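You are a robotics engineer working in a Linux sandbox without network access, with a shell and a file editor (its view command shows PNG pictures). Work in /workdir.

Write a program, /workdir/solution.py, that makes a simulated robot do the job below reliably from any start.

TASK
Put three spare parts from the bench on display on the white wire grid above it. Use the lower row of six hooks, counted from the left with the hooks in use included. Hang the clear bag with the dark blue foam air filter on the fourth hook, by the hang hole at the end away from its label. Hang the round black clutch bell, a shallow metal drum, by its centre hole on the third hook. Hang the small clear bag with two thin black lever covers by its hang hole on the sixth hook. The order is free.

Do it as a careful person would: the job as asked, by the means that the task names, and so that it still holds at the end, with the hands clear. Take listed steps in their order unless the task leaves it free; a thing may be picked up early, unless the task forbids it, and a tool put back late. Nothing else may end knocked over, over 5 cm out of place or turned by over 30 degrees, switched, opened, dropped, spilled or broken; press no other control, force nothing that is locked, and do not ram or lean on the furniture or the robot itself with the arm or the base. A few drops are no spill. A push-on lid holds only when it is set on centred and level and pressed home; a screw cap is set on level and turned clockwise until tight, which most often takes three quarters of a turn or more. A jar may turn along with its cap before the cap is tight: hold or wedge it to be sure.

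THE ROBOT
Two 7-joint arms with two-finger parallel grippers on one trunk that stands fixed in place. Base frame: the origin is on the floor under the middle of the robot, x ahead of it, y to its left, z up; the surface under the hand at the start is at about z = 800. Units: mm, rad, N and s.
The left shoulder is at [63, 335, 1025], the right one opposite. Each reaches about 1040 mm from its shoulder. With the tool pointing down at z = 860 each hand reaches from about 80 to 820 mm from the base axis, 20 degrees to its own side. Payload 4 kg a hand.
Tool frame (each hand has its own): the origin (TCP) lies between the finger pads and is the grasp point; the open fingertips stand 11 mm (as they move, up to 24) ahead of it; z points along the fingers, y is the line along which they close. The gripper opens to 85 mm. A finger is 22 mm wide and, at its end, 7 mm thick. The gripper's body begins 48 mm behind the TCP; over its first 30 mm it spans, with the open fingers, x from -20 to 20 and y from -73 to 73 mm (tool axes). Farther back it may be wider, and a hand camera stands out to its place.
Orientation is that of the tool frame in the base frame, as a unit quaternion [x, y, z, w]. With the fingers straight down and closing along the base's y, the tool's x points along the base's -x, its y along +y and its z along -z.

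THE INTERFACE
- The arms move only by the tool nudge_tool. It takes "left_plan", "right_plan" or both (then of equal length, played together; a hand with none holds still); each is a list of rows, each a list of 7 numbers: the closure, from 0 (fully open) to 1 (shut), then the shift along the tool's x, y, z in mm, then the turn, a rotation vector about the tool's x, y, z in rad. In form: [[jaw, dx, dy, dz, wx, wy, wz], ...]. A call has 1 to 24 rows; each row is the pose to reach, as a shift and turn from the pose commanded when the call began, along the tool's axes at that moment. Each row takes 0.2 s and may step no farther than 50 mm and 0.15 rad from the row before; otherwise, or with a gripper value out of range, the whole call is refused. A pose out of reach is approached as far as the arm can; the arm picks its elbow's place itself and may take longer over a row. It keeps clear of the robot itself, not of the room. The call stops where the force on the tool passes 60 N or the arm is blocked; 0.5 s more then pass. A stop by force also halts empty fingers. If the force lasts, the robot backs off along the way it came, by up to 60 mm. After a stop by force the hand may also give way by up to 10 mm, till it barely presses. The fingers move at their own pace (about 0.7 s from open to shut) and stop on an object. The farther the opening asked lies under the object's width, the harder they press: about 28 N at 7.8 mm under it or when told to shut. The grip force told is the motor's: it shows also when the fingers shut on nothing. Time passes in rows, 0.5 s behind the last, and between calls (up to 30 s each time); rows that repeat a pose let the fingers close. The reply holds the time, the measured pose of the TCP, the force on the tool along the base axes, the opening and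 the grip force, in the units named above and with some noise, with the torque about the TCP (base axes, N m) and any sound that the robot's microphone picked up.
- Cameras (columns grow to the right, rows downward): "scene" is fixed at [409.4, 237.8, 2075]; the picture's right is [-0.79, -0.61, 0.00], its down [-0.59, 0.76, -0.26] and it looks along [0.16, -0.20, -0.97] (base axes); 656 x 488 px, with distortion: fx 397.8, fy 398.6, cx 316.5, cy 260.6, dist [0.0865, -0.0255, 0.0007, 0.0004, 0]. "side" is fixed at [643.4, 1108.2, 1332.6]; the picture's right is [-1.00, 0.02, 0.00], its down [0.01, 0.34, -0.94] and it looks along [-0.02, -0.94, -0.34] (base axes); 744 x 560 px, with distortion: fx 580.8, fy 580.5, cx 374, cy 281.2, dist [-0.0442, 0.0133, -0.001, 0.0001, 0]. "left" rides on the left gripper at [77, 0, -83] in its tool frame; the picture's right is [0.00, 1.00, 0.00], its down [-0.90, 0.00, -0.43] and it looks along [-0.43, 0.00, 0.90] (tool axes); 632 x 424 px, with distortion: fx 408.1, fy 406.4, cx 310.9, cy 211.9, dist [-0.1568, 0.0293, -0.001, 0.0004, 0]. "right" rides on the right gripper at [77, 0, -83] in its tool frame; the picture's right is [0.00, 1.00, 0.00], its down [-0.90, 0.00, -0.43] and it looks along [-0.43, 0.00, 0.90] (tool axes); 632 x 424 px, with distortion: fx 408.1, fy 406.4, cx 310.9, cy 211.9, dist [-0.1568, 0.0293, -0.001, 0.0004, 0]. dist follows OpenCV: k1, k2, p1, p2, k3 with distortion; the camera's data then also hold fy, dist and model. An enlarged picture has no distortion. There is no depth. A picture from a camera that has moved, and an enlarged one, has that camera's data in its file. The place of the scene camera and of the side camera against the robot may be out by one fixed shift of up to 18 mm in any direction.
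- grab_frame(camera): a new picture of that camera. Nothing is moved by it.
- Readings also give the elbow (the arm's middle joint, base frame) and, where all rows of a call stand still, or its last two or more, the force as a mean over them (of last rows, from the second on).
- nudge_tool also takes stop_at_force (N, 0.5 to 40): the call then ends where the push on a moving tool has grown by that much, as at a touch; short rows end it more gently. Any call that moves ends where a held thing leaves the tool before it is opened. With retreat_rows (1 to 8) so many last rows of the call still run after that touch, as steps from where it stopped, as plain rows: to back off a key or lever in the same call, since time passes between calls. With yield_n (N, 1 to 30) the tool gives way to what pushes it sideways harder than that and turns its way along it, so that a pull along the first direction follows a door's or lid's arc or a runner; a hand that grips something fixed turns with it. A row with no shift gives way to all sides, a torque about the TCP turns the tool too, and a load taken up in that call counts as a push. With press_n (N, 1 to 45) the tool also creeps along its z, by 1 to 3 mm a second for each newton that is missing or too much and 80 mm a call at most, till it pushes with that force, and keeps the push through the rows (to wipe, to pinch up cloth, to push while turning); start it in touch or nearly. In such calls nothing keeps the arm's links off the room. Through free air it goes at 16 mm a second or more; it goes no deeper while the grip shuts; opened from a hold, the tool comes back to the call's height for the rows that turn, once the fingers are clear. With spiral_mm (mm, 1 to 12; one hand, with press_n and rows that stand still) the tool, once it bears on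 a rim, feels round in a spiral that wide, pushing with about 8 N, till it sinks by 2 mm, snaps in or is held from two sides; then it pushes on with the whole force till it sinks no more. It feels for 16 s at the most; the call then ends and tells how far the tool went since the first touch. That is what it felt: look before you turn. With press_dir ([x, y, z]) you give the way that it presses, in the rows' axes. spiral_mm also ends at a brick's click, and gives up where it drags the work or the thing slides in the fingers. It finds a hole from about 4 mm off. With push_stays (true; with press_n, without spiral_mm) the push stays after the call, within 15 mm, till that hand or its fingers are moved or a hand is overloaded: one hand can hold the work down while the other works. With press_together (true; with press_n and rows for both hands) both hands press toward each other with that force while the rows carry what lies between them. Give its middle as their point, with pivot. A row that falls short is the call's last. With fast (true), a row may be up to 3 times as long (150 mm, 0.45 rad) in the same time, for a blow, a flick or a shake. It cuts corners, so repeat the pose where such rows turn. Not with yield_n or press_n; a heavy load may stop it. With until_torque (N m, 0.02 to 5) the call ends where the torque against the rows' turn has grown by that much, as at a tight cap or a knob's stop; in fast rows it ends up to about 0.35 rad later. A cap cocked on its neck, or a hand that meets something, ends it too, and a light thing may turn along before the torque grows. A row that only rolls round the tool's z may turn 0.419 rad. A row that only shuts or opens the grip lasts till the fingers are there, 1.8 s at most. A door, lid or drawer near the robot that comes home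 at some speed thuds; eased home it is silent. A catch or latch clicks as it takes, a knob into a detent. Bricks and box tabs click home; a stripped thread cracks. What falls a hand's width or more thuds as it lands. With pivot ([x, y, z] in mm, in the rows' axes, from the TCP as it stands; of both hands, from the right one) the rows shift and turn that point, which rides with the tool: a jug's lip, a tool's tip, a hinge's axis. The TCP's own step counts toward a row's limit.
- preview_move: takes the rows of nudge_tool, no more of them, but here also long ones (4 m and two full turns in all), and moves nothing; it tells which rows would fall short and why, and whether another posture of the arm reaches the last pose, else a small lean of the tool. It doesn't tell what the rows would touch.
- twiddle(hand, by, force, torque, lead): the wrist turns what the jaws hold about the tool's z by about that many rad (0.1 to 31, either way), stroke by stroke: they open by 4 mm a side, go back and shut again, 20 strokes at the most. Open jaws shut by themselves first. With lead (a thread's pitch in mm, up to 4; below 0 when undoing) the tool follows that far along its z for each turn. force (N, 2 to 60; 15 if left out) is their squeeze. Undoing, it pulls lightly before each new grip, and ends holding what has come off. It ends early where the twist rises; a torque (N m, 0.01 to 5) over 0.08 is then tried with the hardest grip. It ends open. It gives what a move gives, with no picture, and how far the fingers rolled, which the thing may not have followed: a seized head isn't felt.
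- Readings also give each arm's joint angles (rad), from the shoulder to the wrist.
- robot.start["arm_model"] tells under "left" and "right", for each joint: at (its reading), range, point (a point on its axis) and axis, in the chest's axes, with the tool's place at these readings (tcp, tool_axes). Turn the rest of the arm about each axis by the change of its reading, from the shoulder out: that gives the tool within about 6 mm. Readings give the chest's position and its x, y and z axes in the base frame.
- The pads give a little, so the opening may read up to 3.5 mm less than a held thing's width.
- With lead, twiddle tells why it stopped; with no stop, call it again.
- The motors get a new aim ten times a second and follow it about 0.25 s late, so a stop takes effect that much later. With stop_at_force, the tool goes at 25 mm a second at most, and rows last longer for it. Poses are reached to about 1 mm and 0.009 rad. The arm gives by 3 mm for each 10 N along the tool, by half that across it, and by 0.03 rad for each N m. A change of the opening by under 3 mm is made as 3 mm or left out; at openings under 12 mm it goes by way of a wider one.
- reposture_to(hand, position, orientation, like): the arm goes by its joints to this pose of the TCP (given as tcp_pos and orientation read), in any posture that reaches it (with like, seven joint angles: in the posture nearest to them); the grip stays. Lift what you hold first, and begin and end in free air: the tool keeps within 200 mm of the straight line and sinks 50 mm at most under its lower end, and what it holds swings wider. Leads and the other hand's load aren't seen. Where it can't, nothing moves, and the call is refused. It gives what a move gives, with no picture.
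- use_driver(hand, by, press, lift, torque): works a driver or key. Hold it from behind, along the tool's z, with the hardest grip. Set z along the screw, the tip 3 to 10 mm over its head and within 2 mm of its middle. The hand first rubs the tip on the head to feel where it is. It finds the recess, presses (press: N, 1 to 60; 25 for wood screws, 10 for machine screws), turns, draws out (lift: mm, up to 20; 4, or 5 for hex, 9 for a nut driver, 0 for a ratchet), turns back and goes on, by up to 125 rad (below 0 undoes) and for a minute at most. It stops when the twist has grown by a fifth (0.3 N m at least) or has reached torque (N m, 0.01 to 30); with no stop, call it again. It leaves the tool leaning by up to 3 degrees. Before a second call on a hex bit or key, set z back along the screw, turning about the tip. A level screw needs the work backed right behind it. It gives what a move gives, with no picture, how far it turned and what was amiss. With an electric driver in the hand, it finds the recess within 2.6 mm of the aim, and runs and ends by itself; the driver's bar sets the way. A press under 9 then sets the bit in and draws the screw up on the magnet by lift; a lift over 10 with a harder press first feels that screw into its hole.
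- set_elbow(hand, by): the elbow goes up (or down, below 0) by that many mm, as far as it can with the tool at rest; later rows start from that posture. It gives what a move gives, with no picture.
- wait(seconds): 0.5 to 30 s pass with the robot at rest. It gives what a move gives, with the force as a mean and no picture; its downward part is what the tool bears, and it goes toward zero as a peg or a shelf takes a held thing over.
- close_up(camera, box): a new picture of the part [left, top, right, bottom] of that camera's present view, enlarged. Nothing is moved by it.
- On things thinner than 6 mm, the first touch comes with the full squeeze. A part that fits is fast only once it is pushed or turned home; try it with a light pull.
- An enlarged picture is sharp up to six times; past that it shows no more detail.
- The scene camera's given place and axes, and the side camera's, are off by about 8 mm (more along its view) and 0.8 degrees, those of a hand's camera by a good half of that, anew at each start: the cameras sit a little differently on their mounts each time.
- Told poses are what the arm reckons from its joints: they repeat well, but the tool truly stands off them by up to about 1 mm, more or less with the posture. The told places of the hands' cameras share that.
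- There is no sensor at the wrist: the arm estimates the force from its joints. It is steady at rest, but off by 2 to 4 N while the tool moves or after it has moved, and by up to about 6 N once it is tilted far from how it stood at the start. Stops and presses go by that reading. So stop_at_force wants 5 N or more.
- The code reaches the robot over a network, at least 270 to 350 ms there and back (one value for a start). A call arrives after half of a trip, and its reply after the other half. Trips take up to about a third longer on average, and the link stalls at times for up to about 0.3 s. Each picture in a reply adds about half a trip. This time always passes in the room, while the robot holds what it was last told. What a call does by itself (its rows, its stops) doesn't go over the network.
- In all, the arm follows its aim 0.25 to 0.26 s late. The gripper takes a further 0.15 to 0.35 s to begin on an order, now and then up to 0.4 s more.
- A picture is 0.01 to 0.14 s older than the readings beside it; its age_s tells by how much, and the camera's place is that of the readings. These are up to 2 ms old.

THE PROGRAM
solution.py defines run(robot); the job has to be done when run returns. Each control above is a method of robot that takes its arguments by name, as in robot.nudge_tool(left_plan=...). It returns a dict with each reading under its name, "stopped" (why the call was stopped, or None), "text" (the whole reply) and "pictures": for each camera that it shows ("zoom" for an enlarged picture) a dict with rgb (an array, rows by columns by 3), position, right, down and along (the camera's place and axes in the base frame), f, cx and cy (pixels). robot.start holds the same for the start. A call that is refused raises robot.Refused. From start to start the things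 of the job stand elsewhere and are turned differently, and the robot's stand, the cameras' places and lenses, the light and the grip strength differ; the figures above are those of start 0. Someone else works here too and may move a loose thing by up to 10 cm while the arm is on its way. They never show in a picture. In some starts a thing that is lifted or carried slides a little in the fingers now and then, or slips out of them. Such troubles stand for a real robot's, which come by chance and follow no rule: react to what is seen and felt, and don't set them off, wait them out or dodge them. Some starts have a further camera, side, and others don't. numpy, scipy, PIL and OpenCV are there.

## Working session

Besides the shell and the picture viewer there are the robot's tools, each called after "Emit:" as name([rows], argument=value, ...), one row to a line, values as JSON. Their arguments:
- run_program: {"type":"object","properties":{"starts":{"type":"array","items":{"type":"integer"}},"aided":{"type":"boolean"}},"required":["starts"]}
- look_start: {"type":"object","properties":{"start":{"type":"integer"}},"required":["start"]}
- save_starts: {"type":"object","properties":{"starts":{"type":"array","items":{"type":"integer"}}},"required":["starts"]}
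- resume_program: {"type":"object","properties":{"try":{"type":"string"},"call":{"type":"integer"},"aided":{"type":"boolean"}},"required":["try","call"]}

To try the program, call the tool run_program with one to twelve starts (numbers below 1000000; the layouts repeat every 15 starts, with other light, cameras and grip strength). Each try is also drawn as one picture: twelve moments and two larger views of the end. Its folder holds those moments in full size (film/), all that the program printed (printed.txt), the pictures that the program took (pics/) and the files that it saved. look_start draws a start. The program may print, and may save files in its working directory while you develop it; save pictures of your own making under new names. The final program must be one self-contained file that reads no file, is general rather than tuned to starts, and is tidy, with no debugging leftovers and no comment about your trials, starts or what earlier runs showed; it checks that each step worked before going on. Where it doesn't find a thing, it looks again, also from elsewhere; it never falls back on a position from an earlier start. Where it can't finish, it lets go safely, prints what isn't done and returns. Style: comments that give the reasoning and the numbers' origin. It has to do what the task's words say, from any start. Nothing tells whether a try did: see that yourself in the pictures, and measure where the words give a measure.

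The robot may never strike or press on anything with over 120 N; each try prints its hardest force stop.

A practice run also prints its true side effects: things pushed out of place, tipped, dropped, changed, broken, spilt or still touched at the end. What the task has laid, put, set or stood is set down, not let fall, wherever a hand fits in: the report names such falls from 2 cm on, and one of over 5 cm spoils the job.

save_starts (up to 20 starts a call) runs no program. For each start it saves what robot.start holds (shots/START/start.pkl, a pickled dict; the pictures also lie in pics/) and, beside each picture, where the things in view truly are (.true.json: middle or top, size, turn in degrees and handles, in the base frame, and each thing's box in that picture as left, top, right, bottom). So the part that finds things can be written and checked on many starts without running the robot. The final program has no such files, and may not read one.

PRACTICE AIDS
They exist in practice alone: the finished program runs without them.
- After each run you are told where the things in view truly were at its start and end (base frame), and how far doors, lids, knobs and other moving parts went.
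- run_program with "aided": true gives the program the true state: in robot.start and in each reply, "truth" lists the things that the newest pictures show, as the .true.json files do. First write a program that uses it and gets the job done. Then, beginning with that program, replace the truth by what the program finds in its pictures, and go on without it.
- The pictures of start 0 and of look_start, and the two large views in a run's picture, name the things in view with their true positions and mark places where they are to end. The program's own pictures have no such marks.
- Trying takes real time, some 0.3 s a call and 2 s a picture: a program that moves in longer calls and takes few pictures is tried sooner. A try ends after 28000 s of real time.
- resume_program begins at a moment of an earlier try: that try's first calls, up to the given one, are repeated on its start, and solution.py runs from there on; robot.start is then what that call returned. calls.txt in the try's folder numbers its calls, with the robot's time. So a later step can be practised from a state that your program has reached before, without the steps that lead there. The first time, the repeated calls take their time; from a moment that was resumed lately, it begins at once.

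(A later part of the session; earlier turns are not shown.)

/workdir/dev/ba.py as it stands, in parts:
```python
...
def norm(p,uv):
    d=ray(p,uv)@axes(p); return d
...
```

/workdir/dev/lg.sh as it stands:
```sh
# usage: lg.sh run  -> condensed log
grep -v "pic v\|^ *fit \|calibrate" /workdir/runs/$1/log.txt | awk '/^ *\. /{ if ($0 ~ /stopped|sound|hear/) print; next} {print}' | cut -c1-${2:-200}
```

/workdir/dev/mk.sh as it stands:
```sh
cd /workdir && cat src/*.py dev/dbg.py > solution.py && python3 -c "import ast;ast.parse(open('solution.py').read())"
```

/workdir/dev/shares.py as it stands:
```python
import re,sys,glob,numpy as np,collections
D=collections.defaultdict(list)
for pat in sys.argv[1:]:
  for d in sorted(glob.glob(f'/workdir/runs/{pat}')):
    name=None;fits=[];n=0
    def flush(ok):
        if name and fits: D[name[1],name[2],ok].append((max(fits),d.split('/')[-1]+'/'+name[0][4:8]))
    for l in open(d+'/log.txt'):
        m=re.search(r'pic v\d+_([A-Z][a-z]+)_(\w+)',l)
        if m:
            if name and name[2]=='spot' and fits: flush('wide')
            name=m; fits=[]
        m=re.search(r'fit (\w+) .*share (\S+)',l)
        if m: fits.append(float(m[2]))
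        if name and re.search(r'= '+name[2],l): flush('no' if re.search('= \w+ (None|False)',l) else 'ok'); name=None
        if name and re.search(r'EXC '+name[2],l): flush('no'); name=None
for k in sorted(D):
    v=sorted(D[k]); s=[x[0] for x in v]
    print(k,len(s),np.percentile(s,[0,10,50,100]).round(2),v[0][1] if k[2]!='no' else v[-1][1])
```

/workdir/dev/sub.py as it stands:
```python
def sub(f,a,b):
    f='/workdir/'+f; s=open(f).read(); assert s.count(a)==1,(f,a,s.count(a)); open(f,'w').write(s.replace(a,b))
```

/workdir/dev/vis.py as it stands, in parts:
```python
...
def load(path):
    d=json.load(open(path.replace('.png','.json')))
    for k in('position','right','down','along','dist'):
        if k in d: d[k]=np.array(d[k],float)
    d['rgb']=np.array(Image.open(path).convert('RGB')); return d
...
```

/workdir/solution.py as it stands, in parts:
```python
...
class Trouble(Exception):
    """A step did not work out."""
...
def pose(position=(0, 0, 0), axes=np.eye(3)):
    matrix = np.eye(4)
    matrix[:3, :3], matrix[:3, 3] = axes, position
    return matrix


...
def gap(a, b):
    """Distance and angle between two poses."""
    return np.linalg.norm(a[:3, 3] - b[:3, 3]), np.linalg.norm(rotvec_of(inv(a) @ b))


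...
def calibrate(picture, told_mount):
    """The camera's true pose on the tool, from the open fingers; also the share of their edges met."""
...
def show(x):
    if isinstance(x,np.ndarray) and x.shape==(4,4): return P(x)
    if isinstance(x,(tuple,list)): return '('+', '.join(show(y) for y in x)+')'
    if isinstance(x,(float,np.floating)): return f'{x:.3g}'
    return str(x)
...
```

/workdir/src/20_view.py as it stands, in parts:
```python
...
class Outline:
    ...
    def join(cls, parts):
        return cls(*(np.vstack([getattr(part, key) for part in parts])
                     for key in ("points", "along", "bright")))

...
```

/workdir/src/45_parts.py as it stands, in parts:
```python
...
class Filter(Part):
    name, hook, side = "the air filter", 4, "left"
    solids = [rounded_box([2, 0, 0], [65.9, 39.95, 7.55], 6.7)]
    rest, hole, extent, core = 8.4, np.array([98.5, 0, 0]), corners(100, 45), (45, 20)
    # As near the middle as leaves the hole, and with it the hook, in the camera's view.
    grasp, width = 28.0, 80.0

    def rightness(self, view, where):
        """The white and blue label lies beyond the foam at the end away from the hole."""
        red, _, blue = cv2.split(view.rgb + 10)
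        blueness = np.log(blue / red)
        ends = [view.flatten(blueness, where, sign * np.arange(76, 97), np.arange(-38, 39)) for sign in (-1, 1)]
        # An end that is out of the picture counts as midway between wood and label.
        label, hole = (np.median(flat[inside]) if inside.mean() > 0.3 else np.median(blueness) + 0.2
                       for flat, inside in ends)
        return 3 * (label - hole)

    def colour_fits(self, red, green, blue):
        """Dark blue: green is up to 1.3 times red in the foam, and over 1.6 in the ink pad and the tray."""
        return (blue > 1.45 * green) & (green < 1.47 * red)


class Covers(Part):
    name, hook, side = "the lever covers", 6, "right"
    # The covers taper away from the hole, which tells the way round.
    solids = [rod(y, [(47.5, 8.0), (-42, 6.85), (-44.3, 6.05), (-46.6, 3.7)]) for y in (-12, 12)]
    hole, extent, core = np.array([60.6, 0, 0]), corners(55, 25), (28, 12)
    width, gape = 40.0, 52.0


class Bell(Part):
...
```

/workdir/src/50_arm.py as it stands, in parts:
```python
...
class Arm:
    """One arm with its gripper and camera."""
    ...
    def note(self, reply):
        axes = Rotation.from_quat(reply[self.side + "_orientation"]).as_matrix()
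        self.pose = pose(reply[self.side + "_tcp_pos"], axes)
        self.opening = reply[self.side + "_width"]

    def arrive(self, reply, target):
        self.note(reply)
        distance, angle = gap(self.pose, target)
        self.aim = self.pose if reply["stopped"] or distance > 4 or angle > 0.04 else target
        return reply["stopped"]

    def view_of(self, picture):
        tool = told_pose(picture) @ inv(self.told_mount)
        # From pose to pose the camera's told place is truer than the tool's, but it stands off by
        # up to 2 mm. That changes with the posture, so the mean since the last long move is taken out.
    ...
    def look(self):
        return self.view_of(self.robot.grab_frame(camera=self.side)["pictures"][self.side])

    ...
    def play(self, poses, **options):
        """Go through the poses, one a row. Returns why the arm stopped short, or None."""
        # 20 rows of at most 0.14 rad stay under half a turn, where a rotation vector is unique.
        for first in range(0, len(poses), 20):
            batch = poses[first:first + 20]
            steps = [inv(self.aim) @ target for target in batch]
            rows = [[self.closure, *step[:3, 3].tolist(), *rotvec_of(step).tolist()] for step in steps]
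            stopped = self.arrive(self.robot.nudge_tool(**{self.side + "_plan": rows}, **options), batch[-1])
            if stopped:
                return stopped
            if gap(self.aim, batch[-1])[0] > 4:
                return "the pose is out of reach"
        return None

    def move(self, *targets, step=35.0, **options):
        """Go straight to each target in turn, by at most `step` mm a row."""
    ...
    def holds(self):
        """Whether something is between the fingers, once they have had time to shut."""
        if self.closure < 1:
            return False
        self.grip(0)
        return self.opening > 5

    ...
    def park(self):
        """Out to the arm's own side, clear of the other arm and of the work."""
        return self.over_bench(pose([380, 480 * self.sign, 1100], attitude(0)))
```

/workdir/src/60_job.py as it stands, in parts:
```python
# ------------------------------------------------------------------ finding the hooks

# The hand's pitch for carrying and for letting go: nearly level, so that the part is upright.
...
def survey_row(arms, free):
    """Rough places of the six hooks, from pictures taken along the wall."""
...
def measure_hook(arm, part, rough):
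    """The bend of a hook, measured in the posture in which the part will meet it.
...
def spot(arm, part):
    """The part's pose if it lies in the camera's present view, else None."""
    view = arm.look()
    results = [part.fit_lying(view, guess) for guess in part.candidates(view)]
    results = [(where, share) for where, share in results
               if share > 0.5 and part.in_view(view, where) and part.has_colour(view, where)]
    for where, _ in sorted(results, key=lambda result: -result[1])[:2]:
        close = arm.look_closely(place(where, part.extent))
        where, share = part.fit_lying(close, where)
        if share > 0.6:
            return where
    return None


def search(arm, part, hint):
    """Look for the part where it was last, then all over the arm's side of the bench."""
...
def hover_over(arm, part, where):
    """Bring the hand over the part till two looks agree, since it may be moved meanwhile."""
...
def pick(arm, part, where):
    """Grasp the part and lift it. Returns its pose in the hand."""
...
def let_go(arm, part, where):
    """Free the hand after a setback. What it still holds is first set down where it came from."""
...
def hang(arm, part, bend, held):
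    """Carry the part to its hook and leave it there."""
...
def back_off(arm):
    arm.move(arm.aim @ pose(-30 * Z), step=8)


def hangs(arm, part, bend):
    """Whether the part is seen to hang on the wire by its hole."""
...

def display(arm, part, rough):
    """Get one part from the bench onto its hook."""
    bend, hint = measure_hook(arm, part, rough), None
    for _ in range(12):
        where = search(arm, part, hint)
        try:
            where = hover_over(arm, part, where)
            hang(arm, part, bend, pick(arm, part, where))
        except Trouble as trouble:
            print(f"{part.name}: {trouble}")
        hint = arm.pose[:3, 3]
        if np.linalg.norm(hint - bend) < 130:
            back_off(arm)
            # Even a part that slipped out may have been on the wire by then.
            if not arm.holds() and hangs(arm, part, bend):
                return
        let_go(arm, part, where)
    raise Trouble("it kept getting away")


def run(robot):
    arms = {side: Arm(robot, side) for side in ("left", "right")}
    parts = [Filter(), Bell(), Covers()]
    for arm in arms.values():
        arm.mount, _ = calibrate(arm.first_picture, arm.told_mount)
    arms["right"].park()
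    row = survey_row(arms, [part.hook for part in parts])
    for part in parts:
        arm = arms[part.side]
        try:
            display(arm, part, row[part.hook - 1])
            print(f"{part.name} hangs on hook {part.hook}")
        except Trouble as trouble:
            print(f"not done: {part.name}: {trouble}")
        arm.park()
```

```bash
cd /workdir && ls runs | sed 's/_start.*//' | sort | uniq -c; for r in 010 011 012 013; do echo == $r; python3 dev/stats.py "${r}_*" 2>&1 | cut -c1-260; done; python3 dev/shares.py '014_*' 2>/dev/null
```

```text
      1 002
      1 003
      1 004
      1 005
      4 006
      2 007
      1 008
      1 009
      1 010
      3 012
     12 013
     10 014
== 010
start6 F h0.76 s0.8 q0.57 F4 [-27.6 13.8] 0.8/13  | B h0.92 s0.62 q0.64 F5   | C h0.65 s0.77 q0.54 F7 [ 0.1 24. ] 4.2/-2 4.3/-2 4.3/-2 3.7/-2 STOP[-10.4  0.6 12.1] STOP[-10.8  1.  12.3] STOP[-10.8  1.1 12.1] STOP[-11.  0.6 11.3]
== 011
== 012
start0 F h0.73 s0.87 q0.58 F4 [-28.2 13.9] 0.2/14 DROP[611. 302. 920.] moved | B h0.91 s0.88 q0.48 F5 [ 0.5 16.5] 1.5/20 DROP[331. 458. 895.] | C h0.78 s0.73 q0.58 F3 [-0.1 23.5][-3.1 25.6] 1.8/13 
start1 F h0.74 s0.86 q0.58 F4 [-28.9 13.8] 0.2/13 moved | B h0.97 s0.75 q0.42 F6 [-0.5 15.6] 1.4/22  | C h0.83 s0.73 q0.58 F4 [-0.5 23.7] 0.9/13 
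start6 F h0.82 s0.87 q0.56 F5 [-28.2 13.9] 0.3/13  | B h0.91 s0.74 q0.62 F6 [-0.4 15.2] 1.6/20  | C h0.9 s0.77 q0.54 F6 [ 0.3 23.8] 0.3/13 
== 013
start2 F h0.95 s0.89 q0.53 F5 [-28.  13.8] 0.6/14  | B h0.93 s0.82 q0.54 F6 [-0.4 15.2] 1.4/21 DROP[402. 407. 902.] | C h0.98 s0.64 q0.65 F7 [-0.1 23.7] 0.7/13 
start3 F h0.98 s0.83 q0.65 F5 [-27.5 15.4] 1.1/13  | B h0.98 s0.71 q0.39 F5 [-0.5 15.5][-6.1 19.1] 1.5/20  | C h0.93 s0.67 q0.5 F7 [-3.8 26.6] 0.4/13 DROP[572. -93. 933.] DROP[ 592. -149. 902.] DROP[ 618. -269. 901.] DROP[ 623. -340. 899.]
start4 F h0.7 s0.89 q0.57 F5 [-27.8 13.8] 0.9/14  | B h0.85 s0.85 q0.38 F5 [-0.7 15.7] 2.5/21  | C h0.88 s0.73 q0.58 F7 [ 0. 23.6] 0.4/13 
start5 F h0.88 s0.89 q0.58 F3 [-28.3 13.9] 0.4/14  | B h0.93 s0.76 q0.6 F5 [ 0. 16.] 1.7/21 moved | C h0.97 s0.69 q0.57 F4 [-0.4 23.7] 0.9/14 
start7 F h0.96 s0.88 q0.58 F3 [-28.1 13.6][-30.5 15.1] 1.0/13 moved DROP[492. 311. 896.] | B h0.9 s0.8 q0.49 F6 [-0.2 15.8] 1.7/20  | C h0.9 s0.62 q0.57 F5 [-0.5 23.4] 0.3/14 
start8 F h0.73 s0.9 q0.5 F4 [-28.  13.7] 0.7/13  | B h0.97 s0.69 q0.41 F5 [-0.8 15. ] 1.7/21  | C h0.73 s0.64 q0.64 F6 [-0.3 23.7] 0.6/13 
start9 F h0.68 s0.89 q0.66 F5 [-28.6 13.7] 0.6/13  | B h0.85 s0.91 q0.62 F5 [-0.2 15.6] 1.6/21  | C h0.87 s0.63 q0.49 F7 [ 0.5 23.5] 0.3/13 
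start10 F h0.97 s0.78 q0.65 F5 [-28.6 14. ] 0.8/13 moved | B h0.96 s0.61 q0.45 F6 [ 0.1 16.6] 1.8/20  | C h0.92 s0.68 q0.41 F5 [-1.1 23.2] 0.3/14 
start11 F h0.99 s0.89 q0.58 F6 [-31.3 17.4] 0.3/13  | B h0.68 s0.7 q0.46 F7 [-0.5 16.3] 1.9/21 moved | C h0.82 s0.75 q0.58 F5 [-6.4 28.2] 0.2/14 
start12 F h0.98 s0.9 q0.5 F8 [-28.  13.9][-37.  20.1] 0.2/13  | B h0.76 s0.6 q0.54 F9 [-1.5 15.3][-2.9 15.9] 1.1/21 moved | C h0.78 s0.73 q0.65 F5 [-2.5 25.8] 0.3/13 
start13 F h0.97 s0.88 q0.57 F5 [-28.9 13.8] 0.6/13  | B h0.87 s0.83 q0.44 F4 [-1.7 15.8] 1.5/20  | C h0.94 s0.67 q0.57 F6 [-0.2 23.4] 0.4/13 
start14 F h0.93 s0.9 q0.57 F5 [-28.4 13.8] 0.9/13 moved | B h0.97 s0.7 q0.39 F5 [ 0.1 15.8] 1.1/20  | C h0.97 s0.71 q0.58 F2 [-0.4 24. ] 0.3/13 
('Bell', 'hangs', 'ok') 10 [0.92 0.94 0.96 0.97] 014_start21/v043
('Bell', 'measure_hook', 'ok') 10 [0.65 0.76 0.91 0.97] 014_start22/v032
('Bell', 'see_in_hand', 'ok') 32 [0.53 0.65 0.79 1.  ] 014_start11/v040
('Bell', 'spot', 'no') 5 [0.69 0.74 0.81 0.96] 014_start21/v033
('Bell', 'spot', 'ok') 30 [0.99 1.   1.   1.  ] 014_start21/v035
('Bell', 'spot', 'wide') 30 [0.9 1.  1.  1. ] 014_start27/v045
('Bell', 'still_there', 'no') 1 [0.05 0.05 0.05 0.05] 014_start15/v038
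('Bell', 'still_there', 'ok') 28 [0.88 0.94 0.99 1.  ] 014_start21/v039
('Covers', 'hangs', 'ok') 10 [1. 1. 1. 1.] 014_start11/v062
('Covers', 'measure_hook', 'ok') 10 [0.72 0.8  0.88 0.93] 014_start27/v060
('Covers', 'see_in_hand', 'ok') 31 [0.94 0.95 0.97 0.99] 014_start22/v059
('Covers', 'spot', 'no') 6 [0.26 0.29 0.34 0.51] 014_start23/v051
('Covers', 'spot', 'ok') 22 [0.62 0.79 0.86 0.97] 014_start3/v077
('Covers', 'spot', 'wide') 22 [0.7  0.73 0.86 0.97] 014_start3/v076
('Covers', 'still_there', 'ok') 22 [0.76 0.82 0.91 0.97] 014_start3/v080
('Filter', 'hangs', 'ok') 10 [0.99 1.   1.   1.  ] 014_start22/v026
('Filter', 'measure_hook', 'ok') 10 [0.74 0.76 0.86 0.93] 014_start26/v016
('Filter', 'see_in_hand', 'ok') 31 [0.79 0.83 0.96 0.99] 014_start15/v025
('Filter', 'spot', 'ok') 26 [0.69 0.78 0.87 0.92] 014_start26/v023
('Filter', 'spot', 'wide') 26 [0.76 0.86 0.9  0.95] 014_start26/v022
('Filter', 'still_there', 'no') 1 [0.17 0.17 0.17 0.17] 014_start26/v021
('Filter', 'still_there', 'ok') 24 [0.8  0.81 0.85 0.93] 014_start26/v027
```

```bash
cd /workdir && sh dev/lg.sh 014_start27 200 | sed -n 1,48p; echo ......; sh dev/lg.sh 014_start23 200 | sed -n 1,200p | grep -n "EXC\|left the tool\|let_go\|see_in_hand\|wire_in" | cut -c1-220
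```

```text
 = find_row ([ 940.   574.5 1128. ], [ 940.   424.5 1128. ], [ 940.   274.5 1128. ], [ 940.   124.5 1128. ], [ 940.   -25.5 1128. ], [ 940.  -175.5 1128. ])  cpu 4.3
= survey_row ([ 940.   574.5 1128. ], [ 940.   424.5 1128. ], [ 940.   274.5 1128. ], [ 940.   124.5 1128. ], [ 940.   -25.5 1128. ], [ 940.  -175.5 1128. ])  cpu 4.6
 = measure_hook [ 930.1  125.8 1127.5] TRUE [531.0, 360.0, 808.0] yaw 0.0 tilt 0 cpu 0.8
  = spot [531.5 358.9 808. ][-0.2  0.3  0.2] TRUE [531.0, 360.0, 808.0] yaw 0.0 tilt 0 cpu 0.7
 = search [531.5 358.9 808. ][-0.2  0.3  0.2] TRUE [531.0, 360.0, 808.0] yaw 0.0 tilt 0 cpu 0.7
  = spot [531.1 359.3 807.5][-0.1  0.3  0.1] TRUE [531.0, 360.0, 808.0] yaw 0.0 tilt 0 cpu 0.6
 = hover_over [531.1 359.3 807.5][-0.1  0.3  0.1] TRUE [531.0, 360.0, 808.0] yaw 0.0 tilt 0 cpu 0.6
  = still_there [531.  359.8 807.5][ 0.2 -0.1  0.1] TRUE [531.0, 360.0, 808.0] yaw 0.0 tilt 0 cpu 0.1
  . l t 113.5 [559.  359.9 805.7] e [-0.4 -0.4 13.5] F [-0.6, -0.5, 1.5] w 85.2 q -0.06 0.70 0.01 1.63 -0.00 0.81 0.06 stopped in row 5 (left hand): the force on the tool changed by as much as w 
  = still_there [531.1 360.1 808. ][-0.1  0.1  0. ] TRUE [531.0, 360.0, 808.0] yaw 0.0 tilt 0 cpu 0.1
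  . l t 119.0 [558.6 359.5 895.5] e [ 0.   0.5 -0.7] F [-0.9, -0.9, 0.2] w 28.1 q -0.06 0.59 0.00 1.55 -0.00 1.00 0.06 stopped in row 4 (left hand): the held thing left the tool; the commanded p 
  EXC pick Trouble('it was not in the fingers')
 = let_go None TRUE [541.0, 358.0, 808.0] yaw 0.0 tilt 0 cpu 0.0
  = spot [541.1 357.4 808.5][-0.2  0.2 -0.5] TRUE [541.0, 358.0, 808.0] yaw 0.0 tilt 0 cpu 0.6
 = search [541.1 357.4 808.5][-0.2  0.2 -0.5] TRUE [541.0, 358.0, 808.0] yaw 0.0 tilt 0 cpu 0.6
  = spot [541.5 357.7 807.6][-0.2  0.3 -0.4] TRUE [541.0, 358.0, 808.0] yaw 0.0 tilt 0 cpu 0.6
 = hover_over [541.5 357.7 807.6][-0.2  0.3 -0.4] TRUE [541.0, 358.0, 808.0] yaw 0.0 tilt 0 cpu 0.6
  = still_there [541.4 358.1 807.9][-0.  -0.  -0.4] TRUE [541.0, 358.0, 808.0] yaw 0.0 tilt 0 cpu 0.0
  . l t 137.7 [569.4 357.9 806.1] e [-0.4  0.2 13.4] F [-0.2, -0.5, 3.1] w 85.2 q -0.06 0.72 -0.01 1.59 0.01 0.83 0.07 stopped in row 5 (left hand): the force on the tool changed by as much as w 
  = still_there [541.5 358.3 808.5][-0.2  0.1 -0.4] TRUE [541.0, 358.0, 808.0] yaw -1.0 tilt 0 cpu 0.1
  . l t 143.5 [569.  358.1 895.8] e [ 0.7 -0.4  0.3] F [-0.5, -0.8, -0.5] w 69.1 q -0.06 0.61 -0.01 1.51 0.00 1.02 0.06 stopped in row 4 (left hand): the held thing left the tool; the commanded p ['he
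  EXC pick Trouble('it was not in the fingers')
 = let_go None TRUE [561.0, 352.0, 808.0] yaw 12.0 tilt 0 cpu 0.0
  = spot [561.6 351.2 808.4][-0.2  0.1 12.2] TRUE [561.0, 352.0, 808.0] yaw 12.0 tilt 0 cpu 0.6
 = search [561.6 351.2 808.4][-0.2  0.1 12.2] TRUE [561.0, 352.0, 808.0] yaw 12.0 tilt 0 cpu 0.6
  = spot [561.6 351.5 807.3][-0.3  0.2 12.2] TRUE [561.0, 352.0, 808.0] yaw 12.0 tilt 0 cpu 0.6
 = hover_over [561.6 351.5 807.3][-0.3  0.2 12.2] TRUE [561.0, 352.0, 808.0] yaw 12.0 tilt 0 cpu 0.6
  = still_there [561.6 352.  807.8][-0.1  0.  12.2] TRUE [561.0, 352.0, 808.0] yaw 12.0 tilt 0 cpu 0.0
  . l t 162.4 [589.  357.9 806. ] e [ 0.6  0.3 13.5] F [-0.8, -0.9, 1.7] w 85.2 q 0.04 0.76 0.17 1.52 -0.15 0.88 -0.03 stopped in row 5 (left hand): the force on the tool changed by as much as w 
  = still_there [562.  352.  808.1][ 0.   0.1 12.2] TRUE [562.0, 352.0, 808.0] yaw 12.0 tilt 0 cpu 0.0
 = pick [-28.1   0.   14. ][180.   0.   0.] TRUE [561.0, 352.0, 882.0] yaw 12.0 tilt 0 cpu 0.1
  = see_in_hand [-35.7  -0.   14.9] hole [62.8 -0.2 15.5] turn [-0.1  0.3  0.1] TRUE in hand [-35.9   0.9  14.3] tilt 87
   = see_in_hand [-35.7  -0.   14.9] hole [62.8 -0.1 15.5] turn [0.  0.3 0.1] TRUE in hand [-36.    1.2  14.4] tilt 80
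   = see_in_hand [-35.7  -0.   14.9] hole [62.8 -0.1 15.5] turn [0.  0.3 0.1] TRUE in hand [-35.5   1.   15. ] tilt 80
   = wire_in_hole (0.775, 11.5) TRUE [913.0, 124.0, 1031.0] yaw 0.0 tilt 80 cpu 0.0
  = thread ([ 930.1  125.8 1127.5], [-35.7  -0.   14.9][-180.     0.1   -0.5]) TRUE [913.0, 124.0, 1031.0] yaw 0.0 tilt 80 cpu 0.2
 = hang None TRUE [963.0, 124.0, 1027.0] yaw 0.0 tilt 89 cpu 0.4
  = wire_in_hole (2.66, 46.3) TRUE [964.0, 125.0, 1027.0] yaw 0.0 tilt 90 cpu 0.0
 = hangs True TRUE [964.0, 125.0, 1027.0] yaw 0.0 tilt 90 cpu 0.1
= display None TRUE [964.0, 125.0, 1027.0] yaw 0.0 tilt 90 cpu 5.5
 = measure_hook [ 931.   275.8 1127.4] TRUE [379.0, 152.0, 812.0] yaw 7.0 tilt 0 cpu 0.8
  = spot [381.1 151.9 814.6][-0.3 -0.   0. ] TRUE [379.0, 152.0, 812.0] yaw 7.0 tilt 0 cpu 0.2
 = search [381.1 151.9 814.6][-0.3 -0.   0. ] TRUE [379.0, 152.0, 812.0] yaw 7.0 tilt 0 cpu 0.2
  = spot [379.4 151.5 813.4][-0.2 -0.2 -1.5] TRUE [379.0, 152.0, 812.0] yaw 7.0 tilt 0 cpu 0.2
 = hover_over [379.4 151.5 813.4][-0.2 -0.2 -1.5] TRUE [379.0, 152.0, 812.0] yaw 7.0 tilt 0 cpu 0.2
  = still_there [379.2 152.  812.3][-0.4  0.1 -1.5] TRUE [379.0, 152.0, 812.0] yaw 7.0 tilt 0 cpu 0.1
  . l t 253.4 [375.2 152.1 811.1] e [-0.4 -0.2 13.8] F [-1.9, -0.3, 0.6] w 42.5 q 0.35 0.49 -0.21 2.09 0.19 0.57 -0.70 stopped in row 5 (left hand): the force on the tool changed by as much as w 
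  = still_there [379.5 152.1 812.3][-0.2 -0.  -1.5] TRUE [379.0, 152.0, 812.0] yaw 7.0 tilt 0 cpu 0.0
......
12:  = see_in_hand [-28.2  -0.1  13.9] hole [70.3  0.1 14.4] turn [ 0.1  0.3 -0.1] TRUE in hand [-28.   -0.2  13.5] tilt 86
13:   = see_in_hand [-28.1  -0.1  13.9] hole [70.3  0.1 14.4] turn [ 0.1  0.3 -0.1] TRUE in hand [-28.    0.2  13.9] tilt 80
14:   = see_in_hand [-31.8  -0.   15.2] hole [66.7 -0.  17.9] turn [-0.   1.6 -0. ] TRUE in hand [-31.3  -0.7  15.3] tilt 79
15:   = wire_in_hole (3.14, 14.4) TRUE [913.0, 124.0, 1029.0] yaw 0.0 tilt 79 cpu 0.0
18:  = wire_in_hole (4.1, 46) TRUE [964.0, 125.0, 1027.0] yaw 0.0 tilt 90 cpu 0.0
31:  = see_in_hand [ 3.4 -0.  16.4] hole [ 3.5 -0.  19.4] turn [-0.1 -1.4 -0. ] TRUE in hand [ 3.8 -0.4 14.9] tilt 87
32:   = see_in_hand [-0.8 -0.  18. ] hole [-0.7 -0.  21. ] turn [ 0.1 -1.6 -0. ] TRUE in hand [-0.9  0.3 16.9] tilt 64
33:   = see_in_hand [-0.8 -0.  18.1] hole [-0.7 -0.  21.1] turn [ 0.1 -1.7 -0. ] TRUE in hand [-0.9 -0.  16.6] tilt 64
34:   = see_in_hand [-0.8 -0.  18.1] hole [-0.7 -0.  21.1] turn [ 0.1 -1.6 -0. ] TRUE in hand [-1.3 -0.1 17.5] tilt 64
35:   = wire_in_hole (3.11, 19.5) TRUE [927.0, 274.0, 1133.0] yaw 173.0 tilt 64 cpu 0.0
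38:  = wire_in_hole (1.49, 45.8) TRUE [961.0, 274.0, 1123.0] yaw 180.0 tilt 90 cpu 0.0
51:  . r t 290.3 [ 750.5 -175.8 1151.8] e [-271.4  114.5 -260.6] F [2.5, 1.9, -2.4] w 0.0 q 0.64 0.66 -0.01 1.45 0.15 1.14 -2.29 stopped (right hand): the held thing left the tool; the commanded pose is 
52:   EXC see_in_hand Trouble('it was not in the fingers')
53:  EXC hang Trouble('it was not in the fingers')
54: = let_go None TRUE [474.0, -69.0, 808.0] yaw -86.0 tilt 0 cpu 0.0
63:  = see_in_hand [-5.  -0.  27.9] hole [55.6 -0.1 30.3] turn [0.2 2.3 0.1] TRUE in hand [-3.9  0.1 27.3] tilt 85
64:   = see_in_hand [-5.  -0.  27.9] hole [55.6 -0.1 30.3] turn [0.3 2.2 0.1] TRUE in hand [-4.2  0.  27.7] tilt 80
65:   = see_in_hand [-5.   0.  27.9] hole [55.6 -0.1 30.3] turn [0.2 2.2 0.1] TRUE in hand [-4.7  0.7 27.1] tilt 80
66:   = wire_in_hole (0.87, 11.8) TRUE [919.0, -176.0, 1069.0] yaw 0.0 tilt 80 cpu 0.0
69:  = wire_in_hole (3.12, 45.6) TRUE [965.0, -175.0, 1065.0] yaw 0.0 tilt 90 cpu 0.0
```

```bash
cd /workdir && cat dev/stats.py; for s in 23 12 17; do echo == $s; grep "^ *\. " runs/014_start$s/log.txt | python3 -c "
import sys,re
for l in sys.stdin:
    q=l.split(' q ')[1].split()[:7]
    if abs(float(q[5]))<0.2: print(l.strip()[:170])
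"; done
```

```text
import re,sys,glob,numpy as np
np.set_printoptions(linewidth=220,suppress=True,precision=1)
for pat in sys.argv[1:]:
  for d in sorted(glob.glob(f'/workdir/runs/{pat}'),key=lambda s:int(s.split('start')[1])):
    out=[];part=None;cur=None;fit=None
    for l in open(d+'/log.txt'):
        m=re.search(r'pic v\d+_(\w+?)_(\w+)',l)
        if m:
            if m[1]!=part and m[1] in('Filter','Bell','Covers'): part=m[1]; cur=dict(n=part[0],holes=[],thr=[],exc=[],ms=1,q6=9,F=0); out.append(cur)
        if not cur: continue
        m=re.search(r'fit (\w+) .*share (\S+)',l)
        if m:
            fit=float(m[2]) if m[1]=='Hook' or fit is None else max(fit,float(m[2]))
            if m[1]=='Hook': cur.setdefault('hook',[]).append(fit)
        if ' pic ' in l: fit=None
        if re.search(r'= (see_in_hand|still_there|hangs True|spot \[)',l) and fit is not None: cur['ms']=min(cur['ms'],fit)
        m=re.search(r'= see_in_hand \[(.*?)\]',l)
        if m:
            h=np.array(m[1].split(),float)[[0,2]]
            if not cur['holes'] or np.abs(h-cur['holes'][-1]).max()>1: cur['holes'].append(h)
        m=re.search(r'^   = wire_in_hole \((\S+), (\S+)\)',l)
        if m: cur['thr'].append(f'{float(m[1]):.1f}/{float(m[2]):.0f}')
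        m=re.search(r'F \[(.*?)\] w \S+ q ((?:\S+ ){7})',l)
        if m: cur['q6']=min(cur['q6'],abs(float(m[2].split()[5]))); cur['F']=max(cur['F'],np.linalg.norm(np.array(m[1].split(','),float)))
        if 'left the tool' in l: m=re.search(r'\[(.*?)\] e \[(.*?)\]',l); cur['exc'].append('DROP'+str((np.array(m[1].split(),float)+np.array(m[2].split(),float)).round()))
        elif 'stopped' in l and float(re.search(r't \S+ \[(.*?)\]',l)[1].split()[2])>900: cur['exc'].append('STOP'+re.search(r'e (\[.*?\])',l)[1])
        if 'EXC still' in l: cur['exc'].append('moved')
    print(d.split('/')[-1][4:],' | '.join(f"{c['n']} h{','.join(map(str,c.get('hook',[])))} s{c['ms']} q{c['q6']} F{c['F']:.0f} {''.join(map(str,c['holes']))} {' '.join(c['thr'])} {' '.join(c['exc'])}".replace('  ',' ') for c in out))
== 23
. l t 138.4 [ 781.4  124.7 1134.6] e [-1.  -1.5 -0.1] F [0.4, 0.4, 2.8] w 85.3 q 1.02 0.63 0.94 1.60 0.23 -0.05 -0.76
. l t 139.7 [ 781.4  124.7 1134.6] e [-0.8 -2.  -0.3] F [0.3, 0.3, 1.6] w 85.3 q 1.02 0.63 0.94 1.60 0.23 -0.05 -0.76
. l t 153.7 [ 811.7  354.5 1140.9] e [-0.2 -0.7  1.3] F [1.1, -0.8, 2.2] w 85.3 q -0.13 0.46 -0.12 1.54 0.07 0.01 -0.01
. l t 156.7 [ 811.7  194.5 1140.9] e [ 0.5  1.2 -0.4] F [0.8, -0.1, 3.5] w 85.3 q 0.64 0.53 0.57 1.49 -0.08 0.07 -0.23
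. l t 160.0 [ 856.   328.5 1111. ] e [ 0.2 -1.1 -0.2] F [2.0, 0.3, 2.7] w 85.3 q 0.01 0.58 0.01 1.43 0.04 -0.01 -0.05
. l t 161.7 [ 861.7  273.5 1147. ] e [-0.  -0.6  0.2] F [0.9, 1.1, 2.3] w 85.3 q 0.24 0.57 0.22 1.33 -0.01 0.12 -0.12
. l t 163.4 [ 856.   218.5 1111. ] e [ 0.3 -0.4  0.3] F [1.5, 0.3, 1.9] w 85.3 q 0.46 0.63 0.42 1.39 -0.04 0.04 -0.22
. l t 165.2 [ 861.7  273.5 1099.5] e [ 0.  -0.4 -0.5] F [1.2, -0.1, 2.8] w 85.3 q 0.24 0.62 0.22 1.42 0.01 -0.02 -0.15
== 12
. l t 148.1 [ 781.9  124.1 1135.1] e [ 1.9  0.  -0.5] F [-4.4, -4.3, 1.2] w 85.1 q 1.01 0.64 0.93 1.59 0.18 -0.04 -0.71
. l t 149.3 [ 781.9  124.1 1135.1] e [ 1.9 -0.2 -0.8] F [-5.1, -4.6, 0.5] w 85.1 q 1.01 0.64 0.93 1.59 0.18 -0.04 -0.71
. r t 326.1 [ 781.5 -175.1 1133.7] e [-0.6 -0.3 -0.9] F [-0.2, 2.5, 2.9] w 53.6 q 0.70 0.49 0.53 1.67 -0.76 -0.18 0.45
. r t 328.0 [ 781.5 -175.1 1133.7] e [-0.6 -0.4 -0.8] F [-0.1, 2.3, 2.3] w 85.1 q 0.70 0.49 0.53 1.67 -0.77 -0.18 0.46
== 17
. l t 230.3 [ 831.2  274.3 1134.2] e [ 0.4  0.1 -0.9] F [-0.9, 0.6, 0.1] w 35.5 q 0.31 0.52 0.30 1.56 0.01 -0.14 -0.16
. l t 233.0 [ 831.2  274.3 1134.2] e [0.3 0.1 0.1] F [-1.3, 0.2, -0.3] w 85.1 q 0.31 0.52 0.30 1.56 0.01 -0.14 -0.16
. r t 322.2 [ 830.3 -173.4 1134.3] e [-0.5 -0.9 -0.6] F [0.9, -3.0, -3.9] w 54.1 q 0.68 0.61 0.61 1.50 -0.43 -0.07 0.06
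. r t 324.9 [ 830.3 -173.4 1134.3] e [-0.4 -0.9 -0.8] F [0.9, -2.9, -4.0] w 85.1 q 0.68 0.61 0.61 1.50 -0.43 -0.07 0.06
```

```bash
cd /workdir && ls shots | tr '\n' ' '; python3 - <<'E'
import json,glob,numpy as np
for s in range(15):
    fs=glob.glob(f'shots/{s}/pics/*scene*.true.json')
    if not fs: continue
    t=json.load(open(fs[0]))
    t=t if isinstance(t,list) else t.get('things',t)
    o=[]
    for x in t:
        n=x['name']
        if n.startswith(('air','lever','clutch')):
            c=np.array(x['centre']); sh=np.array([63,-335 if n.startswith('lever') else 335])
            o.append(f"{n[:5]} {c[:2]} r={np.linalg.norm(c[:2]-sh):.0f}")
    print(s,' | '.join(sorted(o)))
print([ (x['name'],x.get('centre'),x.get('size')) for x in t])
E
grep -h "= calibrate" runs/01[234]_*/log.txt | sed 's/.*, //' | awk '{print $1}' | sort | uniq -c | head -30
```

```text
0 1 10 11 12 13 14 2 3 4 5 6 7 8 9 0 air f [546. 310.] r=484 | clutc [331. 458.] r=295 | lever [322. -79.] r=364
1 air f [498. 310.] r=436 | clutc [315. 276.] r=259 | lever [426.  17.] r=506
2 air f [625. 360.] r=563 | clutc [401. 407.] r=346 | lever [371. 181.] r=601
3 air f [624. 269.] r=565 | clutc [305. 363.] r=244 | lever [383.  54.] r=504
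4 air f [517. 310.] r=455 | clutc [293. 363.] r=232 | lever [ 383. -109.] r=392
5 air f [621. 330.] r=558 | clutc [429. 431.] r=378 | lever [ 400. -109.] r=406
6 air f [623. 260.] r=565 | clutc [486.  42.] r=515 | lever [ 421. -134.] r=411
7 air f [532. 310.] r=470 | clutc [340. 463.] r=305 | lever [350. -64.] r=395
8 air f [520. 360.] r=458 | clutc [312. 379.] r=253 | lever [430.  44.] r=528
9 air f [526. 260.] r=469 | clutc [380.  32.] r=439 | lever [ 316. -174.] r=300
10 air f [521. 260.] r=464 | clutc [329. 297.] r=269 | lever [ 297. -284.] r=239
11 air f [524. 310.] r=462 | clutc [317. 320.] r=254 | lever [353. 116.] r=536
12 air f [531. 360.] r=469 | clutc [379. 152.] r=365 | lever [436. -46.] r=472
13 air f [583. 310.] r=521 | clutc [312. 451.] r=275 | lever [356. -67.] r=397
14 air f [523. 310.] r=461 | clutc [308. 345.] r=245 | lever [434. -38.] r=475
[('air filter pack', [523.0, 310.0, 808.0], [118.0, 220.0, 17.0]), ('fourth lower bench hook', None, [6.0, 100.0]), ('clutch bell', [308.0, 345.0, 812.0], [88.0, 87.0, 24.0]), ('third lower bench hook', None, [6.0, 100.0]), ('lever cover pack', [434.0, -38.0, 808.0], [100.0, 145.0, 16.0]), ('sixth lower bench hook', None, [6.0, 100.0]), ('743 drive belt pack', [564.0, 161.0, 811.0], [87.0, 207.0, 22.0])]
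      1 0.843)
      1 0.867)
      2 0.892)
      3 0.898)
      1 0.904)
      1 0.922)
      2 0.928)
      4 0.934)
      7 0.94)
      6 0.952)
      4 0.958)
      5 0.97)
      5 0.976)
      3 0.982)
      3 0.988)
      2 0.994)
```

```bash
cd /workdir && cp -r src /tmp/src_014 && cat dev/sub.py && python3 - <<'E'
exec(open('dev/sub.py').read())
sub('src/50_arm.py','''            if gap(self.aim, batch[-1])[0] > 4:
                return "the pose is out of reach"
        return None
''','''        return None
''')
sub('src/50_arm.py','''    def arrive(self, reply, target):
        self.note(reply)
        distance, angle = gap(self.pose, target)
        self.aim = self.pose if reply["stopped"] or distance > 4 or angle > 0.04 else target
        return reply["stopped"]
''','''    def arrive(self, reply, target):
        """Take in the reply to a move. Returns why the arm stopped short of the target, or None."""
        self.note(reply)
        distance, angle = gap(self.pose, target)
        # Free poses are reached to about 1 mm and 0.009 rad.
        stopped = reply["stopped"] or ("it fell short" if distance > 4 or angle > 0.04 else None)
        self.aim = self.pose if stopped else target
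        return stopped
''')
sub('src/60_job.py','''# ------------------------------------------------------------------ finding the hooks
''','''def find_camera(arm):
    """Calibrate the hand's camera, before a second background if the fingers hardly show."""
    arm.mount, share = calibrate(arm.first_picture, arm.told_mount)
    if share < 0.7:
        arm.park()
        arm.mount, share = calibrate(arm.look().picture, arm.told_mount)
    if share < 0.5:
        raise Trouble(f"the {arm.side} camera could not be calibrated")


# ------------------------------------------------------------------ finding the hooks
''')
s=open('src/60_job.py').read()
s=s[:s.index('def display(')]+'''def display(arm, part, rough):
    """Get one part from the bench onto its hook, starting over after each setback."""
    bend = hint = None
    for _ in range(15):
        if bend is None:
            bend = measure_hook(arm, part, rough)
        where = search(arm, part, hint)
        try:
            where = hover_over(arm, part, where)
            hang(arm, part, bend, pick(arm, part, where))
        except Trouble as trouble:
            print(f"{part.name}: {trouble}")
        hint = arm.pose[:3, 3]
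        if np.linalg.norm(hint - bend) < 130:
            back_off(arm)
            # Even a part that slipped out may have been on the wire by then.
            if not arm.holds() and hangs(arm, part, bend):
                return
            bend = None
        let_go(arm, part, where)
    raise Trouble("it kept getting away")


def run(robot):
    arms = {side: Arm(robot, side) for side in ("left", "right")}
    parts = [Filter(), Bell(), Covers()]
    try:
        for arm in arms.values():
            find_camera(arm)
        arms["right"].park()
        row = survey_row(arms, [part.hook for part in parts])
    except Trouble as trouble:
        print(f"NOT DONE: none of the parts is hung, since {trouble}")
        return
    # A part that fails gets a second turn, when the others are no longer in its way.
    for part in parts * 2:
        if part not in parts:
            continue
        arm = arms[part.side]
        try:
            display(arm, part, row[part.hook - 1])
            print(f"{part.name}: seen hanging on hook {part.hook}")
            parts.remove(part)
        except Trouble as trouble:
            print(f"{part.name}: {trouble}")
        arm.park()
    for part in parts:
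        print(f"NOT DONE: {part.name} is not on hook {part.hook}")
'''
open('src/60_job.py','w').write(s)
sub('src/45_parts.py','"the lever covers", 6','"the bag of lever covers", 6')
sub('src/45_parts.py','"the air filter", 4','"the bag with the air filter", 4')
E
grep -n "\.picture\|\.scale_at\|def " src/*.py | awk -F'def ' 'NF>1{split($2,a,"("); print a[1]}' | sort -u | while read n; do c=$(grep -c "\b$n\b" <(cat src/*.py)); [ $c -lt 2 ] && echo unused $n; done; sh dev/mk.sh; python3 -m pyflakes solution.py 2>&1 | head
```

```text
def sub(f,a,b):
    f='/workdir/'+f; s=open(f).read(); assert s.count(a)==1,(f,a,s.count(a)); open(f,'w').write(s.replace(a,b))
unused run
python3.13: No module named pyflakes
```

```bash
cd /workdir && python3 - <<'E'
s=open('src/60_job.py').read()
s=s[:s.index('def run(')]+'''def take_turn(arm, part, row):
    """Display a part and clear the arm away. Returns whether the part hangs."""
    try:
        display(arm, part, row[part.hook - 1])
        print(f"{part.name}: seen hanging on hook {part.hook}")
        return True
    except Trouble as trouble:
        print(f"{part.name}: {trouble}")
        return False
    finally:
        arm.park()


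def run(robot):
    arms = {side: Arm(robot, side) for side in ("left", "right")}
    parts = [Filter(), Bell(), Covers()]
    try:
        for arm in arms.values():
            find_camera(arm)
        arms["right"].park()
        row = survey_row(arms, [part.hook for part in parts])
        # A part that fails gets a second turn, when the others are no longer in its way.
        for _ in range(2):
            parts = [part for part in parts if not take_turn(arms[part.side], part, row)]
    except Trouble as trouble:
        print(trouble)
    for part in parts:
        print(f"NOT DONE: {part.name} is not on hook {part.hook}")
'''
open('src/60_job.py','w').write(s)
E
sh dev/mk.sh; python3 -c "import ast;ast.parse(open('solution.py').read())"
```

```text
(no output)
```

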